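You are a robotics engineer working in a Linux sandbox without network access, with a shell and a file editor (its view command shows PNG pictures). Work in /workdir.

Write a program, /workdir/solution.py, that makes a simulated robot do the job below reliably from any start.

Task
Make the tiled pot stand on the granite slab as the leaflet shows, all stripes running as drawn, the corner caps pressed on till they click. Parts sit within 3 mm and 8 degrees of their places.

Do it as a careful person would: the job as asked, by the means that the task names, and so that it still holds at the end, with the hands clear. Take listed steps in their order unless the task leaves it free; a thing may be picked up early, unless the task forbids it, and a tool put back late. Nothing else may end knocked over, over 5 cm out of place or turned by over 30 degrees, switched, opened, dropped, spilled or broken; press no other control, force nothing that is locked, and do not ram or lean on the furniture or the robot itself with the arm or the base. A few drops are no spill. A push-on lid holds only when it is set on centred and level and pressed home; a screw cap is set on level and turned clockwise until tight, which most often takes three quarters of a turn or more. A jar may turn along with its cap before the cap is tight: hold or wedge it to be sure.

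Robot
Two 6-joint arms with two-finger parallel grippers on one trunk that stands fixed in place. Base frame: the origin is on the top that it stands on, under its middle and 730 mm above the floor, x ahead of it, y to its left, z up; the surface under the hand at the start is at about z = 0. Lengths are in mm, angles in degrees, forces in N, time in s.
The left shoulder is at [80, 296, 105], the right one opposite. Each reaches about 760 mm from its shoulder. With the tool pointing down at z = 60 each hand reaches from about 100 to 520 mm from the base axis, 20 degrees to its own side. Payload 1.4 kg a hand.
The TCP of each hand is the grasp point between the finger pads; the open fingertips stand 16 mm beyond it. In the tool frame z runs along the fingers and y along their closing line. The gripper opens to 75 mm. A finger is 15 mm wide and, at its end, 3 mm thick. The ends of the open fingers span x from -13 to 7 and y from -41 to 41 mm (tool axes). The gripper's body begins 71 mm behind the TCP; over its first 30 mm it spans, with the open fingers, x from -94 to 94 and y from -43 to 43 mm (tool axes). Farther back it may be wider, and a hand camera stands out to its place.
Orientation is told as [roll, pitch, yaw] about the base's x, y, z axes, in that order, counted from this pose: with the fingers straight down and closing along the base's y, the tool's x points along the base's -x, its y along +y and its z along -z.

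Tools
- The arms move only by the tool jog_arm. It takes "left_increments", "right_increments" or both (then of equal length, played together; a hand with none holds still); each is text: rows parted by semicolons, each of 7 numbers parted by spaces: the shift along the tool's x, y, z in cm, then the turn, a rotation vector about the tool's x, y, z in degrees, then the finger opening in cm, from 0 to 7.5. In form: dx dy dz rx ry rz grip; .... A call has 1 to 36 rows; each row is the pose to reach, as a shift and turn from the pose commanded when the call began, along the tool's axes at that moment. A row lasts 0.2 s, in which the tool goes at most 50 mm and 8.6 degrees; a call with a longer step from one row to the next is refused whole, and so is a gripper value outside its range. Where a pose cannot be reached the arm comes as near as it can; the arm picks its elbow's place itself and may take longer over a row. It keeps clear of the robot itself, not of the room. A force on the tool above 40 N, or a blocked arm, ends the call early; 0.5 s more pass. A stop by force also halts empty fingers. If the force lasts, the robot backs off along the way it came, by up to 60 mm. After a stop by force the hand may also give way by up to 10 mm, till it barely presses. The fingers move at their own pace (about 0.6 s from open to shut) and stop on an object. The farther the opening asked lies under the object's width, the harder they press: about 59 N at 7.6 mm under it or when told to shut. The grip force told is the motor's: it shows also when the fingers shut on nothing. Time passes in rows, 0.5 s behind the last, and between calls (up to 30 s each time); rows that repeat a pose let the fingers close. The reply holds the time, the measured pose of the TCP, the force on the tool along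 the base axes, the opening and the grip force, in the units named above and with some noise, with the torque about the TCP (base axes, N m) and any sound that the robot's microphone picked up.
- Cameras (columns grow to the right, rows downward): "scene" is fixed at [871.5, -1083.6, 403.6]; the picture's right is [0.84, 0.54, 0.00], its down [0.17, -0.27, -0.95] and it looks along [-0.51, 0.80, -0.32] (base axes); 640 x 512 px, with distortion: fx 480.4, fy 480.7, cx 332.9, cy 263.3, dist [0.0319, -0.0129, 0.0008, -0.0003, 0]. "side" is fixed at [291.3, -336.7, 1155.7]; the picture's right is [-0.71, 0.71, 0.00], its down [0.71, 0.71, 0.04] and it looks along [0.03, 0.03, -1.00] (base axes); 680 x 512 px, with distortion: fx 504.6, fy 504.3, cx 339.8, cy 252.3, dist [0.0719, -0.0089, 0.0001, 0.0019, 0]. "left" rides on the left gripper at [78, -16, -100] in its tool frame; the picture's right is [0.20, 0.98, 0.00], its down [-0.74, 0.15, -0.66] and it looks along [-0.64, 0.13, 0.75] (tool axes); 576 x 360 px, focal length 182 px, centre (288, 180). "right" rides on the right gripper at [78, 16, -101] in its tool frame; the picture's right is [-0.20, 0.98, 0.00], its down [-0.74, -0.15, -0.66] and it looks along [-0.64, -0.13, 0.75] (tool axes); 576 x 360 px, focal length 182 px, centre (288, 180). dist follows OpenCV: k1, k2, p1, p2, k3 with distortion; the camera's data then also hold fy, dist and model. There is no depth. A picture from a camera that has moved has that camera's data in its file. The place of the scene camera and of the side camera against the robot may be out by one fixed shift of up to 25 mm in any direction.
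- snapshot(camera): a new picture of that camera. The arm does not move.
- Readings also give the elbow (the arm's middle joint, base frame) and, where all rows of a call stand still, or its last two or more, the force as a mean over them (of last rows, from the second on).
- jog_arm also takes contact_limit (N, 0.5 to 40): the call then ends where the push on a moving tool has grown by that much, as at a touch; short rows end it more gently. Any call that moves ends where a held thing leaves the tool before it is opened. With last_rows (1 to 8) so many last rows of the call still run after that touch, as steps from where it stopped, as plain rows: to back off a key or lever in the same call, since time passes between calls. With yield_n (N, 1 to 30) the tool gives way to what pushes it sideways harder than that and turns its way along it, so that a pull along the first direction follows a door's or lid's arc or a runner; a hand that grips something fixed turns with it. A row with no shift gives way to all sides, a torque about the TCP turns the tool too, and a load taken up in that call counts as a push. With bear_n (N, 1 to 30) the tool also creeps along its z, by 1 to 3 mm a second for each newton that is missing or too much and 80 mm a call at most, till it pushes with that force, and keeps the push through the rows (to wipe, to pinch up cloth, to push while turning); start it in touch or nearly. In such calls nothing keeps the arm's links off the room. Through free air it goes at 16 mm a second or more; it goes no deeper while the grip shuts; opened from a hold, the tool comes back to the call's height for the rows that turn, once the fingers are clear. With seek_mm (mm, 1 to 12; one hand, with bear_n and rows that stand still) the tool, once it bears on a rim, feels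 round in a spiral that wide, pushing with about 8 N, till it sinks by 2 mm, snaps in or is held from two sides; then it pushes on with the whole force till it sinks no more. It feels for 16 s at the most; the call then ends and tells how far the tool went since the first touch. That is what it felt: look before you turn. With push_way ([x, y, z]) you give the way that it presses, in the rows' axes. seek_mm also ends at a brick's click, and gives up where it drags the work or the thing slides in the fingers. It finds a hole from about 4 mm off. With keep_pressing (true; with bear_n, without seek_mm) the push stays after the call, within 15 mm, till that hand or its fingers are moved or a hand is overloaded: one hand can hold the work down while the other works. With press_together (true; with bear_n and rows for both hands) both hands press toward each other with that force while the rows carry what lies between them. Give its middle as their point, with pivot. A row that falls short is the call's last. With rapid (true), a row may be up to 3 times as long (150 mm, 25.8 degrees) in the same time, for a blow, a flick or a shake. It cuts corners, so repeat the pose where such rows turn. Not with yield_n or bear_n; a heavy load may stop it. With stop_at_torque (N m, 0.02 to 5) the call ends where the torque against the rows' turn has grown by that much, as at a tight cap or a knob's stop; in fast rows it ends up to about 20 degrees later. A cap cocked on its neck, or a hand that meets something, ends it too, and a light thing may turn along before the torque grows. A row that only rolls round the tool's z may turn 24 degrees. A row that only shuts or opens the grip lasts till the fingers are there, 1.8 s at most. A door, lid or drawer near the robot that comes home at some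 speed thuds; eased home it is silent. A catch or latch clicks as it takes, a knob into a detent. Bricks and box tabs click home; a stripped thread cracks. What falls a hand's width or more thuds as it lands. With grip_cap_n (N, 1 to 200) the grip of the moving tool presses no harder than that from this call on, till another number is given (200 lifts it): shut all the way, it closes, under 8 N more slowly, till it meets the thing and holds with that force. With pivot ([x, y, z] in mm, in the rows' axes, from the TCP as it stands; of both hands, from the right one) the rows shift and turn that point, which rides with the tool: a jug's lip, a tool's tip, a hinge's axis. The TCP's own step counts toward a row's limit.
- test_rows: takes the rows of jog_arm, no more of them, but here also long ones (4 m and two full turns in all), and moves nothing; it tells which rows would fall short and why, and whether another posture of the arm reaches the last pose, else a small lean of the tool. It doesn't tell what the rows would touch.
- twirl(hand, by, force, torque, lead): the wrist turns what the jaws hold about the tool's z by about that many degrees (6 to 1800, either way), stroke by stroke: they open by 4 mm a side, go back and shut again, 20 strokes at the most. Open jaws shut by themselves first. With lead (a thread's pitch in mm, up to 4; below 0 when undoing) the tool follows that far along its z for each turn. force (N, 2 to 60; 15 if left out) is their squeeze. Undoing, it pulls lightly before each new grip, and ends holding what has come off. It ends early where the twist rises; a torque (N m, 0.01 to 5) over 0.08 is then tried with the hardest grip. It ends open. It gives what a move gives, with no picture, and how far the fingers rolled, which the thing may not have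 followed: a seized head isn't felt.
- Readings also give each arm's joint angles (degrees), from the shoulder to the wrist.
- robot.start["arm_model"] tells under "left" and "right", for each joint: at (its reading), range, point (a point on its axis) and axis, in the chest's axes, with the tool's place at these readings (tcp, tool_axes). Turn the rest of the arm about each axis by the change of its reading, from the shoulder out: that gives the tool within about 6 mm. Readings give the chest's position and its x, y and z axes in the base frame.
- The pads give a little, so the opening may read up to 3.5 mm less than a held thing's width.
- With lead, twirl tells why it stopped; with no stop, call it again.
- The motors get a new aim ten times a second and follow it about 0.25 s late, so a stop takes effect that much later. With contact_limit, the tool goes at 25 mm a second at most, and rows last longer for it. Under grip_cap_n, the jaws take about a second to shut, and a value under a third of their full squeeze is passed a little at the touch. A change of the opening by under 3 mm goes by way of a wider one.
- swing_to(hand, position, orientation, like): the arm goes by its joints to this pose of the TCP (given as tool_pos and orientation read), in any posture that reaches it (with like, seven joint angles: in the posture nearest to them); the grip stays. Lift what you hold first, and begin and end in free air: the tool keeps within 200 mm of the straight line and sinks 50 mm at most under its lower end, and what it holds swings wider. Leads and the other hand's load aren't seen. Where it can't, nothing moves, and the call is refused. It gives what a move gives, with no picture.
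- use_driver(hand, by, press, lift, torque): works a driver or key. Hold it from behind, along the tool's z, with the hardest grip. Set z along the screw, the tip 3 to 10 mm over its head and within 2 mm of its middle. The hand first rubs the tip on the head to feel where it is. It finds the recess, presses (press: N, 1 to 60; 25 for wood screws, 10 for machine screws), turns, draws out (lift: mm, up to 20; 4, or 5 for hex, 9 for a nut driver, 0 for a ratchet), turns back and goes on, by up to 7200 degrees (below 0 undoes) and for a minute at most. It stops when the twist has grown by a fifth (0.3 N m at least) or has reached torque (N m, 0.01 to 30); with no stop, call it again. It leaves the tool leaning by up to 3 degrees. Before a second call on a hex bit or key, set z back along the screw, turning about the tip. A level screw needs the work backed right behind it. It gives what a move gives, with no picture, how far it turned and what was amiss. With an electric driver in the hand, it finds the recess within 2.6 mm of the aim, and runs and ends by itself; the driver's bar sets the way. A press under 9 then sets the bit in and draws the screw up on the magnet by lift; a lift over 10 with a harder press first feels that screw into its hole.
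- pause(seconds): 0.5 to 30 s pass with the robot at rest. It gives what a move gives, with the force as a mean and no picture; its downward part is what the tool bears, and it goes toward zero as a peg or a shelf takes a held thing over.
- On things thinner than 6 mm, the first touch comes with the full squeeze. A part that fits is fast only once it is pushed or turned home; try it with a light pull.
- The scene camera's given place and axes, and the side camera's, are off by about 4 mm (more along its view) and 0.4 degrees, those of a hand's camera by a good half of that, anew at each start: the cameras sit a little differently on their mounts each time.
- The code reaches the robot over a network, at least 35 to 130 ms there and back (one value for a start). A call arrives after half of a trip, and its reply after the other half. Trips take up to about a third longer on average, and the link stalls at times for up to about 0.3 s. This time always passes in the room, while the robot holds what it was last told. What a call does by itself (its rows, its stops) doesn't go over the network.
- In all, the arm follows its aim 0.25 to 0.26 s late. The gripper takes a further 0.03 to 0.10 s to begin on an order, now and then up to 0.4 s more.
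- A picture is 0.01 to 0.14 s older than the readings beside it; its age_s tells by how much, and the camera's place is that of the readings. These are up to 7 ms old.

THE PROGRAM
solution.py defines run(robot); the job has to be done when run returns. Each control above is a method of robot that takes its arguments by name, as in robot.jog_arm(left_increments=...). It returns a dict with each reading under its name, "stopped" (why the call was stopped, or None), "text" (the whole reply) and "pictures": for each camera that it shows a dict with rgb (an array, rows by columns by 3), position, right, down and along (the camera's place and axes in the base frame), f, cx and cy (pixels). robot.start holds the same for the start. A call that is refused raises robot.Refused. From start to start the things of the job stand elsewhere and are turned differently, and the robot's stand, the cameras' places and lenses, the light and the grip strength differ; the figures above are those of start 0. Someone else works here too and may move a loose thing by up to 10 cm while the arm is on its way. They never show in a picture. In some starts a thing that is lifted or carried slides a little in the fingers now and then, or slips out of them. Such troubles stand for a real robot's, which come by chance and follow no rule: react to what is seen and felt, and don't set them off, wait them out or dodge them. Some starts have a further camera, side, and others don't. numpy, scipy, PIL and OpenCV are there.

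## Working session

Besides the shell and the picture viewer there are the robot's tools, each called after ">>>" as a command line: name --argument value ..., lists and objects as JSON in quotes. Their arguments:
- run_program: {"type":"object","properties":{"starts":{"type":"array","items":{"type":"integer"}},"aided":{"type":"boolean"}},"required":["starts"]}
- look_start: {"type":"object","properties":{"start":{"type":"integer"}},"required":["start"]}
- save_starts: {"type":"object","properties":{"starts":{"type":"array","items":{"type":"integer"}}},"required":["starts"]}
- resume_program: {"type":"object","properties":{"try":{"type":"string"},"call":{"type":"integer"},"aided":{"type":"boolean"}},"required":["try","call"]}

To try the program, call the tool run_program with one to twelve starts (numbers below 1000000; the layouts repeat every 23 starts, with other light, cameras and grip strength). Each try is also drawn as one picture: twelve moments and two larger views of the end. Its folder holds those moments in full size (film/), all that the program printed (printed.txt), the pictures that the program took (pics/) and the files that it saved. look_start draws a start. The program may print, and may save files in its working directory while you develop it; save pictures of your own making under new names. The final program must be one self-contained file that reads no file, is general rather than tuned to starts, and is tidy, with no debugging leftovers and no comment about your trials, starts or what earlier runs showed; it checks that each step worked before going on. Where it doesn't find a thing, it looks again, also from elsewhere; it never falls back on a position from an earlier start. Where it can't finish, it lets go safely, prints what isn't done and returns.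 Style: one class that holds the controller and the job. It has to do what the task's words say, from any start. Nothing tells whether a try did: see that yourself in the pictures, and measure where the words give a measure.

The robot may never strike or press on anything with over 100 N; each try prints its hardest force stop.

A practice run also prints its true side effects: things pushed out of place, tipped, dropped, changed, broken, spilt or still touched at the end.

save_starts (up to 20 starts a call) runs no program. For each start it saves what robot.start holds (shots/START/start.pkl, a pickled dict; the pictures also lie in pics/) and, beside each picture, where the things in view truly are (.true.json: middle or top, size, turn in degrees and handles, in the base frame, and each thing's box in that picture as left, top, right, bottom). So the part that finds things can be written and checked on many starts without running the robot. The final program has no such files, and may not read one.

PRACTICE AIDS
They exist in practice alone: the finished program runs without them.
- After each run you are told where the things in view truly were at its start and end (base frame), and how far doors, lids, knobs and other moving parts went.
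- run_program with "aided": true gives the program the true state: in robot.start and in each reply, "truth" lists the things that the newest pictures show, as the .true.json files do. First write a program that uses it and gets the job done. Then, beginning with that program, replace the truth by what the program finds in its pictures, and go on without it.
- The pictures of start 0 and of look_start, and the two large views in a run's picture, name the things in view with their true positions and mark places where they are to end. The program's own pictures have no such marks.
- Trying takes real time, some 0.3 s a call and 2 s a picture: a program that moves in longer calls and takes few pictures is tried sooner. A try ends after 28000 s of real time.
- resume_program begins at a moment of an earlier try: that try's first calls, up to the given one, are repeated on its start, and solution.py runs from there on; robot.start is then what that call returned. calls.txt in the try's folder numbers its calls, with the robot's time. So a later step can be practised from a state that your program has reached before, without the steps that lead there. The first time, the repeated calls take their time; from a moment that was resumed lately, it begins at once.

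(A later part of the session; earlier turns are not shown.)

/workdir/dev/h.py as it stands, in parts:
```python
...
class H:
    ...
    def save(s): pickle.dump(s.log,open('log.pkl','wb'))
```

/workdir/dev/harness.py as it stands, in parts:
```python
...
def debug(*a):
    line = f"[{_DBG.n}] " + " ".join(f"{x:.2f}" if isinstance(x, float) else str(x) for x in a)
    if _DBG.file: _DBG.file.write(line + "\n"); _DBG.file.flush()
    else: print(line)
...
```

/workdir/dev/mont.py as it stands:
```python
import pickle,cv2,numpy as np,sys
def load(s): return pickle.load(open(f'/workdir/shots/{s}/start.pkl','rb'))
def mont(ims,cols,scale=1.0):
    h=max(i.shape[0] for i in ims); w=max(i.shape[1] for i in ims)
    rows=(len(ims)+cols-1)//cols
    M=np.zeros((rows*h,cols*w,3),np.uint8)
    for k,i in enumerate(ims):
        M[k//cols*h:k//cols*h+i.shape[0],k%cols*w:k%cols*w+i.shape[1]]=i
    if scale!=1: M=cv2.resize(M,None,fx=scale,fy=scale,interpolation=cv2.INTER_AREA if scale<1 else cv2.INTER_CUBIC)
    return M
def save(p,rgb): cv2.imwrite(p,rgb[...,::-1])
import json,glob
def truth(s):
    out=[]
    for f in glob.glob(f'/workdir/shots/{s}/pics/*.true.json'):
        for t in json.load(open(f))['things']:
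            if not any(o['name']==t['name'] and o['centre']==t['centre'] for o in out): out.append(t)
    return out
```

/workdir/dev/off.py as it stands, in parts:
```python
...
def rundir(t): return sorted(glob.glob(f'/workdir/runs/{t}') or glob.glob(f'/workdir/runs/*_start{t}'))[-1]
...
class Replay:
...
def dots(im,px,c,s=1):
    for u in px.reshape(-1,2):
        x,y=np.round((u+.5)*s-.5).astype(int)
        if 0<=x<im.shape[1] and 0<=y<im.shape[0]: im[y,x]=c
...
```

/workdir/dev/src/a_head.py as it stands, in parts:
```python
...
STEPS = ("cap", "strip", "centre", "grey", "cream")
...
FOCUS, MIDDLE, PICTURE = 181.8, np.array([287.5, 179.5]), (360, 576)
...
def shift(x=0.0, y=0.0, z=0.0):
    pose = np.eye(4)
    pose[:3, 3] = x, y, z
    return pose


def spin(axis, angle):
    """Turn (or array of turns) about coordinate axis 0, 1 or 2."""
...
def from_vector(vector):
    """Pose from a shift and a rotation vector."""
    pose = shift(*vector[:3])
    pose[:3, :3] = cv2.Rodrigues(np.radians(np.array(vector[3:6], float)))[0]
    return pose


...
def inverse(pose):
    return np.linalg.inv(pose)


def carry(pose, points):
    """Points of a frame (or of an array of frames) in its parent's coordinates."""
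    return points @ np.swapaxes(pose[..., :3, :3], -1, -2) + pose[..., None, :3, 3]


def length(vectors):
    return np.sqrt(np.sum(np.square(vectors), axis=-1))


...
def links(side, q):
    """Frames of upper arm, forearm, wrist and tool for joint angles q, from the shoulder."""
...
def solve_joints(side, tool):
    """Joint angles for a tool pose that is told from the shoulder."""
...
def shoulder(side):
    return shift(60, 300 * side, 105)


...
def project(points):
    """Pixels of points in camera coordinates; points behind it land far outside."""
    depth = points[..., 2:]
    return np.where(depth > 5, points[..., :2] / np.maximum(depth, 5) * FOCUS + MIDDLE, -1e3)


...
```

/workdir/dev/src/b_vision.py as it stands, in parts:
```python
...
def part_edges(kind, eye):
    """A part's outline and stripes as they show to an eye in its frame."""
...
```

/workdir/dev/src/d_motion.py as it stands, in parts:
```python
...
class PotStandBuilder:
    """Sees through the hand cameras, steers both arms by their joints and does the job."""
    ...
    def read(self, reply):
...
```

```bash
cd /workdir; ls runs/008_start2 | head -40; grep -v "descend\|models\|slab \[" runs/008_start2/debug.txt | head -150
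```

```text
calls.txt
debug.txt
film
film.png
log.pk
pics
printed.txt
solution.py
state_131.pk
state_134.pk
state_201.pk
state_248.pk
state_269.pk
state_312.pk
state_351.pk
state_353.pk
state_391.pk
state_422.pk
state_465.pk
state_58.pk
state_91.pk
state_96.pk
state_end.pk
state_recal.pk
[24] leaflet 525.00 -50.00 0.00 0.87 0.26
[32] follow short [ 0.09 -0.72 -0.71  5.15 -0.5   2.19]
[36] follow short [-0.26 -0.31 -1.47  6.57  0.18  2.16]
[41] fingers 1.00 [1.   4.99 0.84]
[52] slab moved 70.88
[54] slab moved 35.80
[56] slab moved 22.60
[58] fingers 0.99 [-3.57  1.98  7.67]
[58] leaflet 525.00 -55.00 0.00 0.63 0.26
[58] choose cap right [ 244.66 -373.61] tilt 0.00 3.19
[61] part cap [ 1.51 -2.05 -3.12 -0.08  0.06 -0.  ] 0.94 1.00
[61] pick miss [-1.34  4.51 40.51  0.34 -0.66  0.2 ]
[63] part cap [-0.06 -1.74 -0.66 -0.1   0.06 -0.  ] 1.00 1.00
[63] pick miss [-0.48  2.27  2.41  0.15  0.29  0.34]
[65] part cap [-0.04  0.2  -0.13 -0.02  0.04 -0.  ] 0.98 1.00
[65] pick miss [ 0.01 -0.2   2.05  0.09  0.06  0.16]
[67] part cap [ 0.14 -0.24 -0.57 -0.13  0.09  0.  ] 0.94 1.00
[67] pick miss [-1.99  1.54  2.82  0.27 -0.15  0.28]
[69] part cap [-0.3  -0.12  0.51 -0.06  0.01 -0.  ] 0.98 1.00
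[69] pick miss [-1.59  0.79  1.93 -0.01 -0.05 -0.12]
[71] closed 18.10
[73] held [ 1.29  2.42 -1.58 -0.33 -1.1   0.  ] y -1.48 1.00 0.00
[75] held [-1.09  0.46  1.    0.07  6.54 -0.  ] y -1.01 0.96 0.00
[75] MISS [ 2.87  0.39 27.63 -0.59  5.67  0.71] [-0.2  0.3  0.3]
[77] held [-0.25  0.17  0.26  0.05  0.72 -0.  ] y -0.83 1.00 0.00
[77] MISS [-3.14 -2.83  5.33 -0.85  1.2   0.45] [-0.1 -0.2  0.3]
[79] held [-0.27  0.04  0.31  0.06  0.15 -0.  ] y -0.79 1.00 0.00
[79] MISS [-1.45 -0.66 10.07 -0.25  0.37  0.04] [0.  0.3 0. ]
[81] held [ 0.07 -0.07 -0.07  0.02 -0.2  -0.  ] y -0.86 1.00 0.00
[81] MISS [ 0.55 -0.31  3.08  0.08 -0.42  0.14] [0.  0.1 6.5]
[82] push 10 [-2.08  0.01  2.34 -0.42 -0.89  0.02] [-0.1 -0.9  6.1] None 
[83] push 20 [-2.19  0.2   3.17 -0.52 -0.78  0.03] [ 0.2 -2.7 16.3] None 
[84] push 30 [-1.56  0.22  3.99 -0.53 -0.68 -0.06] [-0.3 -4.6 22.8] None 
[85] push 40 [-0.76 -2.14  8.11  0.11 -0.16 -0.3 ] [-0.7 -5.4 31. ] None 
[86] stopped right stopped in row 5 (right hand): the force on the tool passed its limit at 41 N (the readings are from after the stop); the commanded pose is now the measured one
[86] push 50 [-2.87 -0.84  2.27 -0.59 -0.43 -0.34] [0.1 0.2 2.2] None 
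[88] held [-0.44  0.04  0.6   0.09  1.09  0.  ] y -0.82 1.00 0.00
[88] MISS [ 2.23 -0.05 -2.22  0.57  0.58  0.39] [-0.4 -2.5  6. ]
[89] opened 24.20
[91] PLACED cap [ 3.43 -0.61 -2.83 -1.24 -1.89  0.06] 0.93 1.00
[91] choose cap right [ 334.78 -350.72] tilt 0.00 2.87
[93] part cap [-2.87 -2.28 -3.29 -0.01  0.06 -0.  ] 1.00 1.00
[93] pick miss [-1.95  2.49 32.66 -0.79  0.6   0.15]
[95] part cap [ 1.02 -0.2  -1.03 -0.15  0.06  0.  ] 0.96 0.00
[96] choose cap right [ 465.76 -161.69] tilt 12.00 4.28
[98] part cap [ 1.65 -3.82 -4.28 -0.07 -0.16 -0.  ] 1.00 1.00
[98] pick miss [-5.4   5.56 32.89  0.57  0.27 -0.45]
[100] part cap [ 0.77 -0.4  -0.29 -0.12 -0.22  0.  ] 1.00 1.00
[100] pick miss [-3.59  0.46  2.91  0.32  0.31  0.02]
[102] part cap [ 0.2   0.44 -0.74 -0.09 -0.18  0.  ] 1.00 1.00
[102] pick miss [-0.7  -1.88  3.26  0.09  0.16  0.17]
[104] part cap [-0.12  0.19  0.14 -0.12 -0.15  0.  ] 1.00 1.00
[104] pick miss [-0.03 -0.93  3.04 -0.    0.18  0.11]
[106] part cap [ 0.11 -0.15 -0.38 -0.06 -0.12  0.  ] 0.98 1.00
[106] pick miss [ 1.51 -1.07  3.26 -0.18 -0.2   0.01]
[108] closed 17.90
[110] held [ 0.13 -1.39  1.19  0.29 -0.99 -0.  ] y -0.86 1.00 1.00
[112] held [ 0.04 -0.08 -0.2  -0.14  1.06  0.  ] y -0.94 0.88 1.00
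[112] MISS [-5.23 -3.69 14.93 -0.01  2.51 -0.27] [1.6 1.7 0.7]
[114] held [ 0.17 -0.21 -0.15 -0.23 -0.31  0.  ] y -1.15 0.92 1.00
[114] MISS [-0.08  7.11  3.78  0.51  0.4   0.35] [0.5 1.1 6. ]
[116] held [ 0.23  0.06 -0.18 -0.12 -0.07  0.  ] y -1.09 0.96 1.00
[116] MISS [ 0.    2.75  3.72  0.27  0.07 -0.04] [-0.9  0.2  1.3]
[118] held [-0.18  0.09  0.25 -0.12 -0.04  0.  ] y -1.00 0.96 1.00
[118] MISS [0.61 2.42 3.66 0.05 0.02 0.22] [ 1.  -1.4 11.2]
[119] push 10 [-1.19  1.49 -3.1  -0.04 -0.73 -0.04] [-0.9  0.2 11.7] None 
[120] push 20 [-1.3   1.5  -2.25 -0.05 -1.12 -0.04] [-1.1 -1.7 16.1] None 
[121] push 30 [-1.15  1.92 -1.57  0.04 -2.11 -0.05] [-1.4 -2.1 20.6] None 
[122] push 40 [-1.43  1.86 -0.88  0.14 -2.5  -0.05] [-1.8 -3.  24.8] None 
[123] push 50 [-1.77  2.62  1.02  0.11 -2.8  -0.15] [-4.3 -4.7 26.9] None 
[124] push 60 [ 0.36  2.55  5.96  0.07 -2.51  0.05] [-3.7 -6.3 31.3] None 
[125] push 70 [ 0.04  0.2  12.17  0.76 -2.91  0.06] [ 0.6 -3.8 11.6] None 
[126] stopped right stopped in row 5 (right hand): the force on the tool passed its limit at 40 N (the readings are from after the stop); the commanded pose is now the measured one
[126] push 80 [-3.17 -1.    3.7   0.94 -3.6   0.07] [1.3 0.9 0.9] None 
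[128] held [-0.01 -0.7   0.23 -0.24  0.79 -0.  ] y -1.70 1.00 1.00
[128] MISS [ 5.24 -1.32 -3.84 -1.01 -0.7  -0.19] [-0.6  0.2  2.6]
[129] opened 23.70
[131] PLACED cap [ 3.48 -1.42 -2.81  0.57 -1.52  0.56] 0.96 1.00
[131] choose cap right [ 442.35 -148.94] tilt 12.00 4.16
[133] part cap [-0.4   2.1  -0.04 -0.    0.    0.  ] 0.10 0.00
[137] search cap left 5.66 12
[139] search cap left 4.89 12
[142] search cap right 3.84 12
[144] search cap right 2.95 12
[146] search cap right 2.09 13
[148] search cap right 1.96 13
[151] search cap left 1.27 13
[153] search cap left 1.00 13
[156] search cap right 0.72 13
[159] search cap left 0.39 13
[162] search cap left 0.36 13
[164] search cap left 0.31 13
[166] search cap left 0.30 14
[169] search cap right 0.27 15
[169] choose cap right [ 332.08 -349.28] tilt 0.00 2.88
[171] part cap [-1.93 -2.09 -4.31  0.02 -0.   -0.  ] 0.98 1.00
[171] pick miss [ 5.39  0.35 30.23  0.17  0.38 -0.48]
[173] part cap [ 0.07 -1.75 -1.6   0.09 -0.14 -0.  ] 0.98 1.00
[173] pick miss [ 0.34 -0.21  2.21 -0.87  0.54  0.29]
[175] part cap [ 0.53  0.6  -0.61 -0.02 -0.   -0.  ] 0.96 1.00
[175] pick miss [-1.57 -2.48  2.44 -0.3   0.37  0.35]
[177] part cap [-0.31 -0.11 -0.09  0.1  -0.05 -0.  ] 0.94 1.00
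[177] pick miss [-1.41 -1.23  2.46 -0.32  0.57 -0.15]
[179] part cap [ 0.12  0.7   0.02  0.08 -0.01 -0.  ] 1.00 1.00
[179] pick miss [-2.34 -2.67  2.48 -0.21  0.37  0.26]
[181] closed 17.70
[183] held [ 0.07 -0.92 -0.17  0.1   1.12 -0.  ] y -1.00 0.96 0.00
[185] held [-0.45  0.03  0.31  0.06  3.63  0.  ] y -0.97 0.86 0.00
[185] MISS [-1.46  3.8  20.43  0.07  2.71  0.77] [-2.9 -0.7 -0.6]
[187] held [ 0.08  0.06 -0.07 -0.16 -0.43  0.  ] y -0.91 1.00 0.00
[187] MISS [-3.95 -2.01  4.55 -0.18  0.58  0.64] [ 0.8 -0.2  5.4]
[189] held [-0.13 -0.01  0.08 -0.14  0.22  0.  ] y -0.92 1.00 0.00
[189] MISS [-3.34 -1.99  5.48 -0.38  0.28  0.14] [ 0.1 -0.3  0.6]
[191] held [ 0.   -0.01  0.01 -0.17 -0.11  0.  ] y -0.94 1.00 0.00
[191] MISS [-0.73 -1.62  4.71 -0.33 -0.26  0.09] [0.5 0.1 9.8]
[192] push 10 [-0.06 -1.11 -3.94 -0.47 -0.05  0.07] [-0.9 -0.2 11.3] None 
[193] push 20 [ 0.55 -1.06 -3.35 -0.97 -0.04 -0.03] [-0.6 -1.6 16.5] None 
[194] push 30 [ 1.17 -0.88 -2.61 -1.36  0.27 -0.02] [-1.8 -2.2 19.3] None 
[195] push 40 [ 1.64 -0.46 -1.51 -1.96  0.69 -0.1 ] [-3.3 -3.5 23.1] None 
[196] stopped right stopped in row 5 (right hand): the force on the tool passed its limit at 40 N (the readings are from after the stop); the commanded pose is now the measured one
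[196] push 50 [ 3.71 -2.06  0.46 -1.86  1.79 -0.11] [0.6 0.8 0.5] None 
[198] held [  0.57  -0.15   5.72  -0.32 -28.34   0.04] y -1.02 1.00 0.70
[198] MISS [ -3.49  -0.76   3.69   0.14 -27.27   0.26] [-2.2  0.1  0.8]
[199] opened 23.80
[201] PLACED cap [-0.19 -1.52 -2.08 -0.4  -4.49  0.26] 0.67 0.78
[201] choose cap right [ 488.19 -228.68] tilt 12.00 5.11
[203] part cap [ 2.62  5.26 -4.33  0.08 -0.1  -0.  ] 0.96 1.00
[203] pick miss [-0.86 -4.7  37.84 -1.03 -0.69 -0.03]
[205] part cap [ 0.62  2.09  0.52  0.04 -0.12 -0.  ] 1.00 1.00
[205] pick miss [ 4.11 -1.52  4.6  -0.27 -0.96  0.22]
[207] part cap [ 0.38 -1.01  0.17  0.04 -0.16 -0.  ] 0.96 1.00
[207] pick miss [ 0.18  1.82  3.12  0.09 -0.05 -0.01]
[209] part cap [ 0.18  0.92 -0.52 -0.03 -0.12 -0.  ] 1.00 1.00
[209] pick miss [-1.17 -0.95  3.27  0.1   0.24  0.09]
[211] part cap [-0.04  0.38 -0.06 -0.   -0.12 -0.  ] 1.00 1.00
[211] pick miss [ 0.19 -1.07  3.38 -0.19 -0.04  0.15]
[213] closed 17.60
[215] held [ 1.12  1.01 -0.51 -0.04 -0.92  0.  ] y -1.15 0.92 1.00
[217] held [-1.84  0.41  1.79  0.03  4.35  0.  ] y -0.75 0.91 1.00
[217] MISS [ 2.44  1.5  30.8  -0.36  3.1   0.96] [ 0.7  0.6 -0.6]
[219] held [-0.99  0.19  0.84  0.24  1.15  0.  ] y -0.57 0.96 1.00
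[219] MISS [-0.89  0.42  5.16  0.26  1.82  0.78] [2.8 1.8 4.1]
[221] held [-0.46  0.02  0.37  0.23  0.38  0.  ] y -0.55 1.00 1.00
[221] MISS [-0.93  2.33  5.83  0.44  0.81  0.42] [0.5 1.5 0.8]
[223] held [-0.04  0.1  -0.03  0.2   0.19 -0.  ] y -0.45 1.00 1.00
[223] MISS [-0.56  0.83  5.39  0.61 -0.29 -0.05] [0.7 1.1 9.5]
[225] held [-0.12  0.04  0.12  0.23 -0.26 -0.  ] y -0.41 1.00 1.00
[225] MISS [-1.07  2.04  6.5   0.21  0.36 -0.06] [ 0.  -0.4  0.4]
[227] held [ 0.05 -0.02 -0.03  0.25 -0.1  -0.  ] y -0.42 1.00 1.00
[227] MISS [-1.9  -0.36  6.78  0.37  0.46  0.2 ] [ 0.5  0.2 -0.4]
```

View /workdir/start0/pics/000_scene.png

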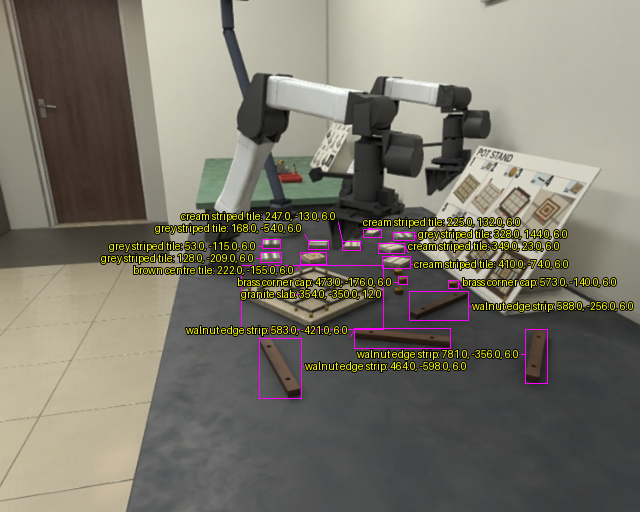

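```bash
cd /workdir/dev; cat > t15.py <<'E'
from off import *
D=pickle.load(open('close.pkl','rb'));ims=[]
for k in STEPS:
    sel=sorted([d for d in D if d[2]==k],key=lambda d:length(d[5][:3,3]))
    for d in (sel[:9:3]+sel[-1:]*4)[:4]:
        c=project(carry(d[5],np.array([[0,0,5.]])))[0];h=int({'cap':20,'strip':60}.get(k,42)*FOCUS/d[5][2,3]);s=220/(2*h)
        M=np.array([[s,0,110-s*c[0]],[0,s,110-s*c[1]]]);im=cv2.warpAffine(d[3],M,(220,220),flags=cv2.INTER_CUBIC)
        im=np.uint8(255*(im/255)**.7)
        dots(im,project(carry(d[5],part_edges(k,inverse(d[5])[:3,3])[:,:3]))*s+M[:,2],(0,255,0));ims.append(im)
save('a.png',mont([ims[4*(i%5)+i//5] for i in range(20)],5))
E
python3 t15.py; grep -v "descend\|models\|slab \[" ../runs/008_start2/debug.txt | sed -n '150,400p' | grep -v "pick miss\|part \|search" | cut -c1-110
```

```text
[227] MISS [-1.9  -0.36  6.78  0.37  0.46  0.2 ] [ 0.5  0.2 -0.4]
[229] held [-0.07  0.04  0.09  0.23 -0.05 -0.  ] y -0.38 1.00 1.00
[229] MISS [-0.54  1.01  5.55  0.31 -0.54  0.2 ] [-1.5 -0.5  7. ]
[231] held [ 0.25 -0.13 -0.2   0.23  0.02  0.  ] y -0.51 0.96 1.00
[231] MISS [-0.02 -0.72 11.23  0.2   0.21  0.09] [ 0.5 -0.3 -0.2]
[233] held [-0.11  0.06  0.04  0.23 -0.02 -0.  ] y -0.45 0.91 1.00
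[233] MISS [-0.96  1.67  9.01  0.34  0.2   0.31] [-0.3 -0.5 -0.7]
[235] held [-0.04  0.03  0.04  0.2   0.12  0.  ] y -0.42 1.00 1.00
[235] MISS [ 2.64 -0.45 -0.87 -0.03 -0.42 -0.04] [1.3 0.8 5. ]
[236] push 10 [-2.46 -1.11  2.17  0.11 -0.73  0.02] [2.2 0.4 6.3] None 
[237] push 20 [-2.05 -0.76  3.06  0.14 -1.32  0.13] [1.7 0.4 9.7] None 
[238] push 30 [-1.84 -0.96  3.49  0.04 -1.92  0.14] [-1.4 -0.8  9.9] None 
[239] push 40 [-1.57 -1.    4.61  0.03 -2.41  0.15] [-1.5 -1.9 16.1] None 
[240] push 50 [-1.46 -0.7   5.35  0.03 -2.61  0.16] [-2.  -1.5 18.2] None 
[241] push 60 [-1.26 -0.82  6.04  0.03 -3.    0.17] [-3.2 -2.8 22.4] None 
[242] push 70 [-1.02 -0.4   6.63 -0.12 -3.5   0.08] [-3.2 -5.5 24.8] None 
[243] push 80 [-1.09 -0.49  7.41 -0.12 -3.6   0.09] [-4.8 -5.5 27.1] None 
[245] held [-1.31  0.06  0.07  0.15  5.63  0.  ] y -0.37 1.00 1.00
[245] MISS [ 1.96 -0.56 -0.65 -0.    4.52  0.17] [-1.6 -2.3  3.9]
[246] opened 23.40
[248] PLACED cap [ 3.96 -0.93 -2.54  0.11 -2.27  0.25] 0.98 1.00
[262] choose strip right [ 147.5  -133.97] tilt 0.00 2.56
[269] choose strip right [ 155.78 -141.86] tilt 0.00 2.45
[281] closed 17.10
[283] held [-0.58 -2.26  0.73  0.17 -0.32  0.03] y -0.05 0.94 0.99
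[285] held [-0.08  0.12  1.22 -2.64  0.97 -0.26] y 0.06 0.85 1.00
[285] MISS [ 1.38 -4.63 23.23 -3.92  1.11  1.48] [-1.8 -2.4 -0.4]
[287] held [-0.11  0.05  2.03 -2.46  0.54 -0.06] y 0.18 0.91 1.00
[287] MISS [ 0.03 -0.91 15.91 -2.96  0.17 -0.2 ] [ 0.  -0.7 -0.1]
[289] held [ 0.07 -0.04  0.37 -0.7  -0.17  0.01] y 0.17 0.91 0.99
[289] MISS [ 1.71 -1.29 15.29 -1.54 -0.71  0.03] [1.  0.3 0.1]
[291] held [ 0.16 -0.05 -0.25 -0.22 -0.96  0.05] y 0.10 0.91 1.00
[291] MISS [ 3.47 -1.35 12.63 -0.6  -1.42  0.18] [ 0.9  0.5 12.7]
[293] held [-0.06 -0.01  0.19 -0.02  0.31 -0.  ] y 0.11 0.93 1.00
[293] MISS [ 2.8  -1.36 13.52 -0.17 -0.29 -0.03] [ 0.7 -1.   0.9]
[295] held [ 0.08  0.15  0.61  0.01 -0.51  0.11] y 0.31 0.91 0.96
[295] MISS [ 1.74  0.69 11.91  0.2  -0.45  0.62] [1.  0.4 2.9]
[297] held [ 0.21  0.17  1.47  0.17 -1.25  0.15] y 0.62 0.85 0.96
[297] MISS [ 0.73  0.27 10.35 -0.14 -1.58  0.14] [0.7 2.5 9.7]
[299] held [-0.49 -0.45 -2.53 -0.26  2.45 -0.35] y -0.07 0.92 0.97
[299] MISS [ 1.93  0.98 11.68 -0.4   1.81 -0.02] [0.5 0.4 3.7]
[301] held [ 0.18  0.32  1.47  0.19 -2.    0.24] y 0.39 0.86 0.99
[301] MISS [-1.83  0.65 13.11  0.44 -1.28  0.26] [1.4 2.6 5.2]
[303] held [ 0.2   0.16  0.75  0.12 -0.33  0.14] y 0.62 0.86 0.93
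[303] MISS [ 1.06  0.36  9.97 -0.26 -0.88  0.2 ] [ 1.4  0.5 11.1]
[305] held [ 0.12 -0.03  0.61 -0.18 -0.77 -0.03] y 0.66 0.87 0.97
[305] MISS [ 2.12  0.47 13.62 -0.15 -1.37  0.01] [ 0.6 -0.7  1.1]
[307] held [ 0.02 -0.   -0.44  0.32 -0.67  0.03] y 0.61 0.91 0.97
[307] MISS [ 0.97  0.07 13.06  0.3  -0.91  0.04] [ 0.2 -0.3  0.3]
[309] held [ 0.32  0.03  2.61 -0.07 -2.18 -0.02] y 0.88 0.83 0.97
[309] MISS [ 0.55  0.68 13.03 -0.46 -2.31  0.16] [ 0.8  2.4 12.9]
[310] opened 22.60
[312] PLACED strip [-0.52 -0.12  0.61 -1.18  0.74  0.07] 0.93 0.84
[312] choose strip right [ 343.79 -251.45] tilt 0.00 2.63
[319] closed 17.00
[321] held [-0.41 -0.43 -0.66  1.8   0.49  0.4 ] y -1.07 0.76 0.99
[323] held [ 0.08 -0.01  1.77  2.38 -0.55 -0.1 ] y -0.98 0.96 0.99
[323] MISS [-7.14  1.82 22.3   3.4  -0.22 -0.06] [ 0.8  0.7 -0.2]
[325] held [ 1.2  -0.98  5.21  0.33 -0.89 -0.18] y 0.44 0.84 0.74
[325] MISS [ 2.74 -1.35 16.73  0.77 -1.02 -0.04] [1.  0.4 0.3]
[327] held [-1.62 -0.2   1.62  0.27  1.63  0.26] y 0.78 0.89 0.74
[327] MISS [-0.83 -0.4  11.73  0.61  1.31  0.38] [1.1 0.9 0.9]
[329] held [ 0.54  0.08 -0.59  0.09 -0.17 -0.01] y 0.64 0.93 0.78
[329] MISS [-2.08 -0.24 13.83 -0.25  0.77  0.04] [ 1.4 -0.6 15.4]
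[331] held [ 0.01 -0.   -0.09 -0.01 -0.01  0.  ] y 0.63 0.93 0.75
[331] MISS [-2.03 -0.21 13.89 -0.34  0.66  0.06] [0.3 0.2 1.8]
[333] held [-0.48 -0.04  0.45  0.08  0.17  0.03] y 0.72 0.89 0.73
[333] MISS [-0.9  -0.87 13.58 -0.12  0.68  0.29] [0.4 0.5 0.5]
[334] stopped right stopped in row 14 (right hand): the force on the tool passed its limit at 40 N (the readin
[335] held [ 0.04 -0.16  1.81  0.04 -0.02  0.15] y 1.05 0.86 0.70
[335] MISS [-0.47 -1.12 12.16 -0.19  0.55  0.14] [ 0.6 -0.6  2.3]
[337] held [ 0.02  0.17 -1.97  0.06  0.41 -0.13] y 0.69 0.87 0.66
[337] MISS [ 0.57 -0.51 13.75 -0.35  0.28 -0.24] [-0.4  0.4  0.3]
[339] held [ 0.37  0.17 -0.82  0.06 -0.79 -0.16] y 0.43 0.87 0.68
[339] MISS [ 1.13 -0.58 13.91 -0.01 -0.79  0.07] [ 0.2 -0.7 -0.6]
[341] held [-0.27 -0.28  1.    0.12  0.25  0.18] y 0.81 0.88 0.67
[341] MISS [ 0.62 -1.19 10.19  0.07  0.01  0.46] [ 2.3 -0.4 11.6]
[343] held [ 0.03  0.17 -0.17  0.    0.14 -0.24] y 0.62 0.89 0.67
[343] MISS [ 1.05 -1.08 13.49 -0.09  0.04 -0.16] [ 0.5 -0.8  0.6]
[345] held [-0.03  0.14 -1.09 -0.02  0.44 -0.11] y 0.37 0.90 0.70
[345] MISS [ 1.03 -0.41 13.24 -0.    0.24  0.31] [0.3 0.4 0.1]
[347] held [ 0.49  0.03 -0.61  0.07 -2.61 -0.02] y 0.28 0.89 0.68
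[347] MISS [ 0.93 -0.78  8.08 -0.24 -2.28  0.15] [ 1.1  0.1 12.3]
[348] opened 25.40
[349] stopped right stopped in row 6 (right hand): the held thing left the tool; the commanded pose is now the
[349] follow short [ 0.04  0.88  1.68 -2.71 -0.35  0.15]
[351] PLACED strip [ 1.45 -0.93  7.79 -0.53 -5.59 -0.26] 0.74 0.69
[351] choose strip right [ 123.38 -422.25] tilt 0.00 3.84
[352] follow short [ 5.67  2.4  -2.   -1.21 -0.95  3.4 ]
[353] choose strip right [ 455.6  -400.18] tilt 12.00 3.85
[362] closed 16.60
[364] held [ 0.    1.05 -0.24  0.27  0.18  0.01] y -0.26 0.91 1.00
[366] held [-0.66  0.31  2.47 -3.65  0.23 -0.16] y 0.05 0.93 0.68
[366] MISS [-2.73 -0.03 32.74 -3.75  1.03  0.51] [1.6 1.  0. ]
[368] held [-0.15  0.06  1.46 -1.96 -0.37  0.11] y 0.20 0.93 0.64
[368] MISS [-0.42  0.02 13.28 -2.14 -0.19  0.25] [0.4 0.3 0.4]
[370] held [-0.46 -0.18 -0.52 -0.59  0.91 -0.21] y -0.03 0.79 0.57
[370] MISS [-1.13 -0.08  4.94 -0.49  0.84 -0.23] [2.8 1.  8.3]
[372] held [-0.15  0.14  3.13 -0.02 -0.89  0.16] y 0.45 0.88 0.62
[372] MISS [-1.09  0.79 15.77 -0.19 -0.9   0.31] [-1.1 -0.3  0.3]
[374] held [ 0.31 -0.02 -1.39 -0.06 -0.04 -0.05] y 0.27 0.90 0.64
[374] MISS [ 0.19 -0.33 11.69 -0.14 -0.13  0.02] [-1.   0.4 -0.5]
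[376] held [ 0.28 -0.09 -0.46  0.07 -0.57 -0.1 ] y 0.13 0.81 0.57
[376] MISS [ 0.08 -0.12  6.51  0.17 -0.76 -0.18] [ 0.7  0.2 10.1]
[378] held [-0.31  0.01  1.88 -0.02 -0.04 -0.01] y 0.35 0.87 0.61
[378] MISS [-0.7   0.15 13.4  -0.03 -0.08  0.17] [ 0.1 -0.9  1. ]
[380] held [-0.51  0.03  2.15 -0.03  0.24  0.04] y 0.61 0.81 0.67
[380] MISS [-1.27  1.2  16.48 -0.01  0.36  0.22] [-0.6 -0.9  2.9]
[382] held [ 0.79 -0.05 -3.44  0.06 -0.3  -0.12] y 0.18 0.84 0.57
[382] MISS [ 0.09 -0.09  6.9   0.15 -0.54 -0.23] [ 0.6 -1.6 10.4]
[384] held [-0.71  0.    2.02 -0.04  0.76  0.02] y 0.40 0.85 0.55
[384] MISS [-1.74  0.76 15.29  0.12  0.93  0.14] [-0.4 -0.1  2.2]
[386] held [ 0.4   0.02 -1.1  -0.01 -0.38 -0.01] y 0.30 0.88 0.68
[386] MISS [ 0.48 -0.14 12.01 -0.39 -0.3   0.1 ] [0.1 0.4 3. ]
[388] held [ 0.37 -0.04 -1.17  0.1  -0.36 -0.05] y 0.13 0.82 0.63
[388] MISS [ 0.31 -0.09  6.63  0.04 -0.56 -0.2 ] [-0.9 -0.2  8.9]
[389] opened 22.90
[391] PLACED strip [ 0.85 -0.32 -0.54 -0.1  -0.   -0.33] 0.96 0.60
[391] choose strip right [ 123.38 -422.25] tilt 0.00 4.81
[398] closed 17.20
[400] held [-2.03  1.07 -6.47  3.64  8.45 -0.66] y -1.33 0.92 0.98
[402] held [-0.67 -1.67  6.32  0.2  -3.38 -1.09] y 0.78 0.90 0.92
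[402] MISS [-0.73 -3.3  40.22 -0.66 -2.55 -0.19] [-0.4 -0.2  0.8]
[404] held [-0.16 -0.24 -0.51 -1.69  0.2   0.57] y 0.97 0.59 0.93
[404] MISS [-0.49 -0.26 16.68 -2.05 -0.12  0.81] [ 0.4 -1.   3.4]
[406] held [ 0.1   0.63 -1.51  1.46  0.94  0.1 ] y 0.28 0.95 0.92
[406] MISS [-0.37  0.86 13.84  1.69  0.88  0.2 ] [ 0.  -1.6  2.7]
[408] held [ 1.34 -1.12 11.15 -0.64 -7.96 -2.38] y 2.18 0.57 0.38
[408] MISS [ 1.75 -1.33 17.87 -0.94 -7.82 -2.09] [-0.6 -3.5 10.4]
[410] held [ 4.05 -1.23  8.7  -0.43 -7.97  0.1 ] y 4.12 0.78 0.41
[410] MISS [ 6.05 -3.07 28.47 -1.01 -9.19  0.15] [ 0.6 -0.5  4.3]
[412] held [ 5.22 -0.61  6.51  0.2  -7.13  0.58] y 5.31 0.77 0.86
[412] MISS [ 2.69 -3.17 28.74 -0.28 -7.3   0.68] [ 0.4 -1.4  8.5]
[413] held [ 0.05 -0.03  0.2  -0.05  0.02  0.03] y 5.35 0.78 0.85
[413] MISS [ 2.77 -3.15 28.88 -0.32 -7.25  0.73] [ 0.4 -1.4  8.5]
[414] held [ 0.04 -0.04  0.02 -0.04  0.    0.05] y 5.40 0.78 0.84
[414] MISS [ 2.82 -3.19 28.9  -0.37 -7.26  0.77] [ 0.4 -1.4  8.5]
[415] held [-0.05  0.03 -0.04 -0.05 -0.08 -0.09] y 5.36 0.79 0.84
[415] MISS [ 2.84 -3.15 28.85 -0.42 -7.33  0.69] [ 0.4 -1.4  8.5]
[416] held [ 0.05 -0.01 -0.01 -0.04 -0.08  0.02] y 5.37 0.79 0.86
[416] MISS [ 2.92 -3.18 28.88 -0.48 -7.41  0.72] [ 0.4 -1.4  8.5]
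[417] held [-0.02 -0.02  0.07 -0.04  0.13  0.03] y 5.40 0.78 0.86
[417] MISS [ 2.93 -3.2  28.94 -0.51 -7.3   0.75] [ 0.4 -1.4  8.5]
[418] held [-0.03  0.06  0.02 -0.05 -0.06 -0.15] y 5.34 0.77 0.87
[418] MISS [ 2.92 -3.13 28.92 -0.55 -7.36  0.6 ] [ 0.4 -1.4  8.5]
[419] held [ 0.01 -0.19 -0.12  0.04  0.    0.4 ] y 5.52 0.79 0.86
[419] MISS [ 2.97 -3.32 28.84 -0.56 -7.36  1.01] [ 0.4 -1.4  8.5]
[420] opened 23.00
[422] PLACED strip [ 1.49 -2.77  7.49 -1.11 -5.19 -0.26] 0.55 0.93
[422] choose centre right [472.18 -49.69] tilt 12.00 4.52
[434] closed 47.10
[436] held [ 0.32 -0.03 -0.29 -0.09  0.53 -0.35] y -0.17 0.99 0.84
[438] held [ 0.51 -0.05 -0.24 -0.01 -0.82  0.03] y -0.22 0.99 0.77
[438] MISS [ 1.63  0.22 21.84 -0.82  0.39  1.04] [ 1.5  1.3 -1.2]
[440] held [-0.08 -0.04 -0.08 -0.2   0.37 -0.09] y -0.26 0.99 0.79
[440] MISS [-1.8   0.15  5.44 -0.58  0.48 -0.09] [-0.3 -0.8  0.3]
[442] held [-0.23  0.01  0.14 -0.01  0.18  0.01] y -0.25 0.99 0.79
[442] MISS [-0.61  0.58  7.18 -0.03  0.3   0.  ] [ 0.2 -0.2 -0.1]
[444] held [ 0.34 -0.06 -0.24 -0.2  -0.14 -0.1 ] y -0.31 0.99 0.78
[444] MISS [ 0.12 -0.41  4.49 -0.4  -0.08 -0.03] [ 1.   0.  10.2]
[446] held [-0.02 -0.01  0.02 -0.04 -0.   -0.04] y -0.32 0.99 0.78
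[446] MISS [-0.54 -0.8   4.64 -0.32  0.12  0.07] [1.1 0.1 1.7]
[448] held [-0.15  0.02  0.09  0.07  0.08  0.05] y -0.30 0.99 0.78
[448] MISS [ 0.48 -0.03  7.59  0.15  0.13  0.16] [ 1.1 -0.2  0.4]
[450] held [ 0.11 -0.01 -0.06 -0.07 -0.06 -0.03] y -0.31 0.99 0.78
[450] MISS [-0.96 -0.13  4.88  0.2  -0.4   0.11] [-0.1 -0.1  8.8]
[452] held [ 0.01 -0.   -0.01 -0.02 -0.02 -0.03] y -0.32 1.00 0.78
[452] MISS [-0.83 -0.66  6.19  0.17 -0.24  0.04] [-0.3 -0.2 -0.5]
[454] held [-0.16  0.02  0.1   0.17  0.08  0.13] y -0.30 1.00 0.78
[454] MISS [-1.07  1.17  9.5   0.27  0.12  0.2 ] [-0.5 -0.1  0. ]
[456] held [ 0.14 -0.   -0.06 -0.07 -0.11 -0.1 ] y -0.30 0.99 0.78
[456] MISS [-1.03 -0.63  4.7  -0.12 -0.06  0.1 ] [ 1.3  0.5 10. ]
[458] held [-0.26  0.03  0.15  0.09  0.17  0.08] y -0.27 0.99 0.78
[458] MISS [-0.49  0.29  7.04 -0.14  0.07  0.14] [ 0.3 -0.5 -0.6]
[460] held [ 0.05 -0.   -0.04  0.01 -0.04  0.02] y -0.27 0.99 0.78
[460] MISS [-0.39  0.41  7.71 -0.04 -0.15  0.06] [-0.7 -0.1 -0.3]
[462] held [ 0.19 -0.02 -0.11 -0.07 -0.11 -0.06] y -0.29 0.99 0.78
[462] MISS [-1.01 -1.28  4.71 -0.09 -0.03  0.12] [ 0.1 -0.4  7.4]
[463] opened 53.10
[465] PLACED centre [-0.98  0.27  1.19 -0.54  0.99 -0.03] 0.91 0.85
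[465] choose grey left [249.36 396.68] tilt 12.00 3.81
[478] closed 47.00
[480] held [-0.07 -0.62 -0.22 -0.17 -0.13  0.43] y -0.52 0.89 0.68
[482] held [ 0.17 -0.21 -0.3   0.1  -0.09  0.07] y -0.34 1.00 0.91
[482] MISS [10.06 10.09 25.8   0.46 -1.69  1.48] [-1.5  0.8 -2. ]
[484] held [ 0.18 -0.54 -0.33 -0.27  0.07 -0.09] y -0.16 0.92 0.90
[484] Traceback (most recent call last):
  File "solution.py", line 1429, in run
    try: main(job)
         ~~~~^^^^^
```

View /workdir/dev/a.png

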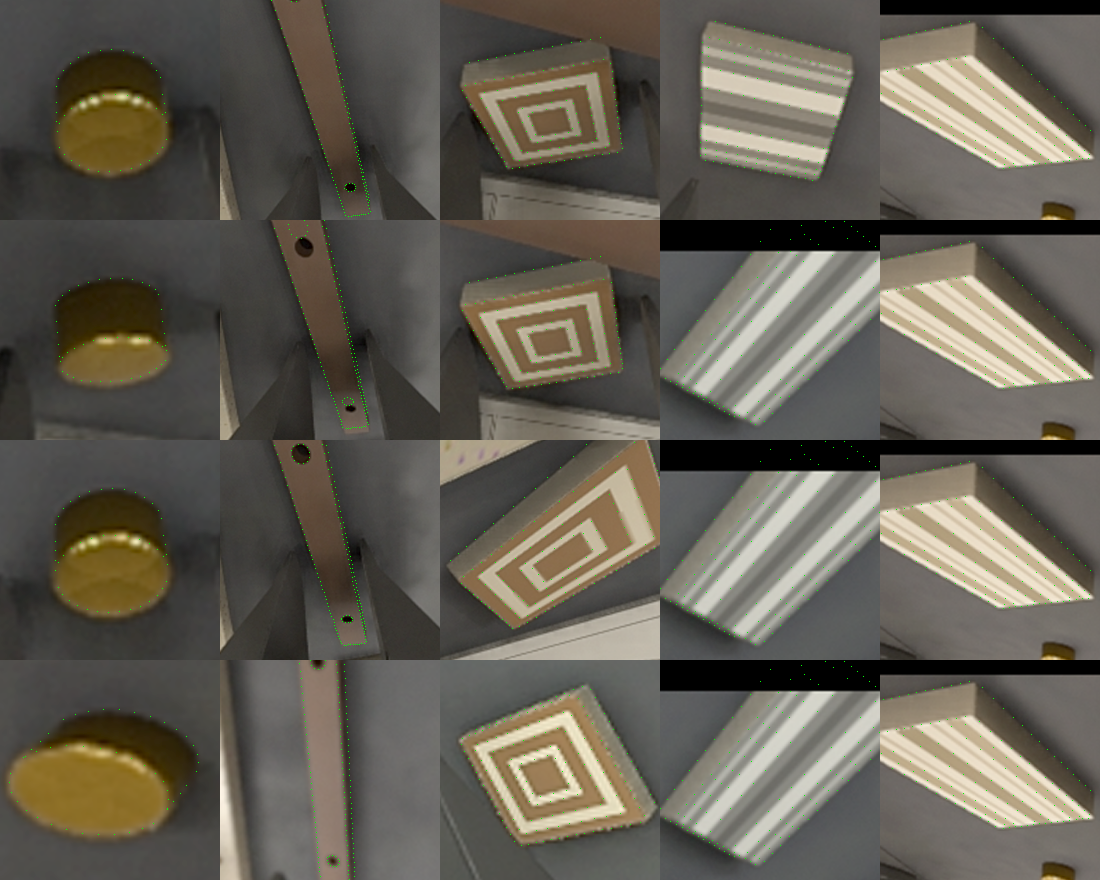

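```bash
cd /workdir/dev; cat > t16.py <<'E'
from off import *
import off;off.debug=lambda *a:0
for t in ('008_start2','008_start17'):
    d=rundir(t);txt=open(d+'/debug.txt').read();calls=[int(x) for x in re.findall(r'\[(\d+)\] descend',txt)]
    R=Replay(d);j=PotStandBuilder(R);j.read(R.start);cmd={a.name:None for a in j.arms};out=[]
    for a in j.arms: cmd[a.name]=links(a.side,a.q)[3]
    for i,(n,k,r) in enumerate(R.L):
        if i==0 or isinstance(r,str) or n=='snapshot': continue
        before={a.name:a.q.copy() for a in j.arms};t0=globals().get('clk',0);clk=r['clock']
        j.read(r)
        for a in j.arms:
            if n=='swing_to' and k['hand']==a.name:
                T=shift(*k['position']);T[:3,:3]=Rotation.from_euler('xyz',k['orientation'],degrees=True).as_matrix();cmd[a.name]=inverse(shoulder(a.side))@T@spin(1,180)
            if a.name+'_increments' in k:
                rows=np.array([[float(x) for x in row.split()] for row in k[a.name+'_increments'].split(';')])
                Q=np.array([solve_joints(a.side,cmd[a.name]@from_vector(np.r_[w[:3]*10,w[3:6]])) for w in rows])
                cmd[a.name]=cmd[a.name]@from_vector(np.r_[rows[-1,:3]*10,rows[-1,3:6]])
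                if r['stopped']: cmd[a.name]=links(a.side,a.q)[3]
                elif i in calls and abs(a.force[2])<1.5:
                    way=np.sign(Q[-1]-Q[-7]);out.append(np.r_[i,way*(Q[-1]-a.q),way,np.abs(Q[-1]-Q[-4])])
    out=np.array(out);print(t,len(out),clk)
    for o in out[:22]: print(int(o[0]),o[1:7],o[7:13].astype(int),o[13:])
    print(np.median(out[:,1:7],0),out[:,1:7].std(0))
E
python3 t16.py
```

```text
008_start2 49 945.2
76 [0.09 0.46 0.19 0.23 0.57 0.45] [ 1  1  1 -1  1  1] [0.01 0.34 0.98 1.31 0.   0.01]
78 [0.08 0.44 0.25 0.25 0.67 0.24] [ 1  1  1 -1  1  1] [0.01 0.34 0.98 1.31 0.   0.01]
115 [ 0.07  0.37 -0.8  -0.79  0.89  0.07] [ 1  1  1 -1  1  1] [0.01 0.23 0.91 1.14 0.   0.01]
188 [ 0.   -0.1  -0.81 -0.73  0.12  0.15] [ 1  1  1 -1  1  1] [0.01 0.23 0.91 1.13 0.   0.01]
204 [ 0.05  0.17  0.66 -0.24 -0.11  0.27] [ 1  1  1 -1  1  1] [0.   0.23 0.74 0.96 0.   0.  ]
220 [ 0.2   1.73  0.37 -0.25  0.04  0.73] [ 1 -1  1 -1  1  1] [0.01 0.03 1.26 1.23 0.   0.01]
224 [ 0.04  0.02  0.49 -0.11 -0.15  0.31] [ 1  1  1 -1  1  1] [0.01 0.   1.22 1.21 0.   0.01]
226 [ 0.26  0.17 -0.58 -0.83  0.1   0.62] [ 1  1  1 -1  1  1] [0.01 0.01 1.24 1.22 0.   0.01]
230 [ 0.28  0.01  0.09 -0.34  0.11  0.66] [ 1  1  1 -1  1  1] [0.01 0.02 1.24 1.22 0.   0.01]
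232 [ 0.16  1.43 -0.78 -1.09  0.1   0.62] [ 1 -1  1 -1  1  1] [0.01 0.02 1.25 1.23 0.   0.01]
265 [ 0.07 -0.67 -0.29 -1.27 -0.18  0.32] [ 1  1  1 -1  1  1] [0.01 0.46 0.78 1.23 0.   0.01]
267 [ 0.52 -0.72 -0.17 -1.15 -0.22  0.63] [ 1  1  1 -1  1  1] [0.01 0.47 0.78 1.25 0.   0.01]
276 [-0.06 -0.74 -0.45 -1.41  0.    0.12] [ 1  1  1 -1  1  1] [0.01 0.5  0.8  1.29 0.   0.01]
280 [ 0.32 -0.78 -0.49 -1.35  0.14  0.62] [ 1  1  1 -1  1  1] [0.01 0.5  0.8  1.29 0.   0.01]
286 [ 0.1  -0.11 -0.61 -1.01 -0.24  0.41] [ 1  1  1 -1  1  1] [0.01 0.31 0.86 1.16 0.   0.01]
288 [ 0.11  0.14 -0.42 -0.96 -0.49  0.25] [ 1  1  1 -1  1  1] [0.01 0.31 0.85 1.16 0.   0.01]
292 [ 0.33 -0.11  0.1  -0.65 -0.19  0.37] [ 1  1  1 -1  1  1] [0.01 0.31 0.84 1.15 0.   0.01]
304 [ 0.22 -0.18  0.25 -0.54  0.11  0.46] [ 1  1  1 -1  1  1] [0.01 0.32 0.83 1.14 0.   0.01]
306 [ 0.23 -0.2   0.28 -0.6   0.04  0.34] [ 1  1  1 -1  1  1] [0.01 0.32 0.83 1.14 0.   0.01]
315 [ 0.19  0.17 -0.07 -0.91  0.48  0.29] [ 1  1  1 -1  1  1] [0.01 0.38 0.68 1.06 0.   0.01]
317 [ 0.1   0.29 -0.14 -1.    0.35  0.19] [ 1  1  1 -1  1  1] [0.01 0.38 0.67 1.05 0.   0.01]
324 [-0.14 -0.18 -0.21 -0.77 -0.09  0.1 ] [ 1  1  1 -1  1  1] [0.01 0.31 0.87 1.18 0.   0.01]
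[ 0.18  0.29  0.23 -0.24  0.44  0.32] [0.38 0.7  0.52 0.72 0.4  0.35]
008_start17 8 444.9
74 [0.38 0.46 0.67 0.54 0.7  0.56] [ 1  1  1 -1  1  1] [0.01 0.36 0.94 1.3  0.   0.01]
76 [0.27 0.24 0.71 0.66 0.5  0.38] [ 1  1  1 -1  1  1] [0.01 0.36 0.94 1.3  0.   0.01]
121 [0.92 0.04 1.85 1.04 0.51 0.96] [ 1  1  1 -1  1  1] [0.01 0.28 0.68 0.95 0.   0.01]
135 [1.34 0.32 0.81 0.35 0.38 1.3 ] [ 1  1  1 -1  1  1] [0.01 0.3  0.88 1.18 0.   0.01]
137 [1.23 0.13 0.52 0.12 0.51 1.22] [ 1  1  1 -1  1  1] [0.01 0.31 0.88 1.18 0.   0.01]
150 [ 0.15 -0.62  1.59  0.6   0.6   0.45] [ 1 -1  1 -1  1  1] [0.   0.01 1.07 1.08 0.   0.  ]
164 [ 0.26  1.31  1.03  0.3  -0.15  0.35] [ 1 -1  1 -1  1  1] [0.01 0.03 1.25 1.23 0.   0.01]
166 [ 0.27  0.59  1.08  0.25 -0.08  0.27] [ 1  1  1 -1  1  1] [0.01 0.01 1.22 1.22 0.   0.01]
[0.33 0.28 0.92 0.44 0.51 0.5 ] [0.45 0.51 0.44 0.27 0.29 0.38]
```

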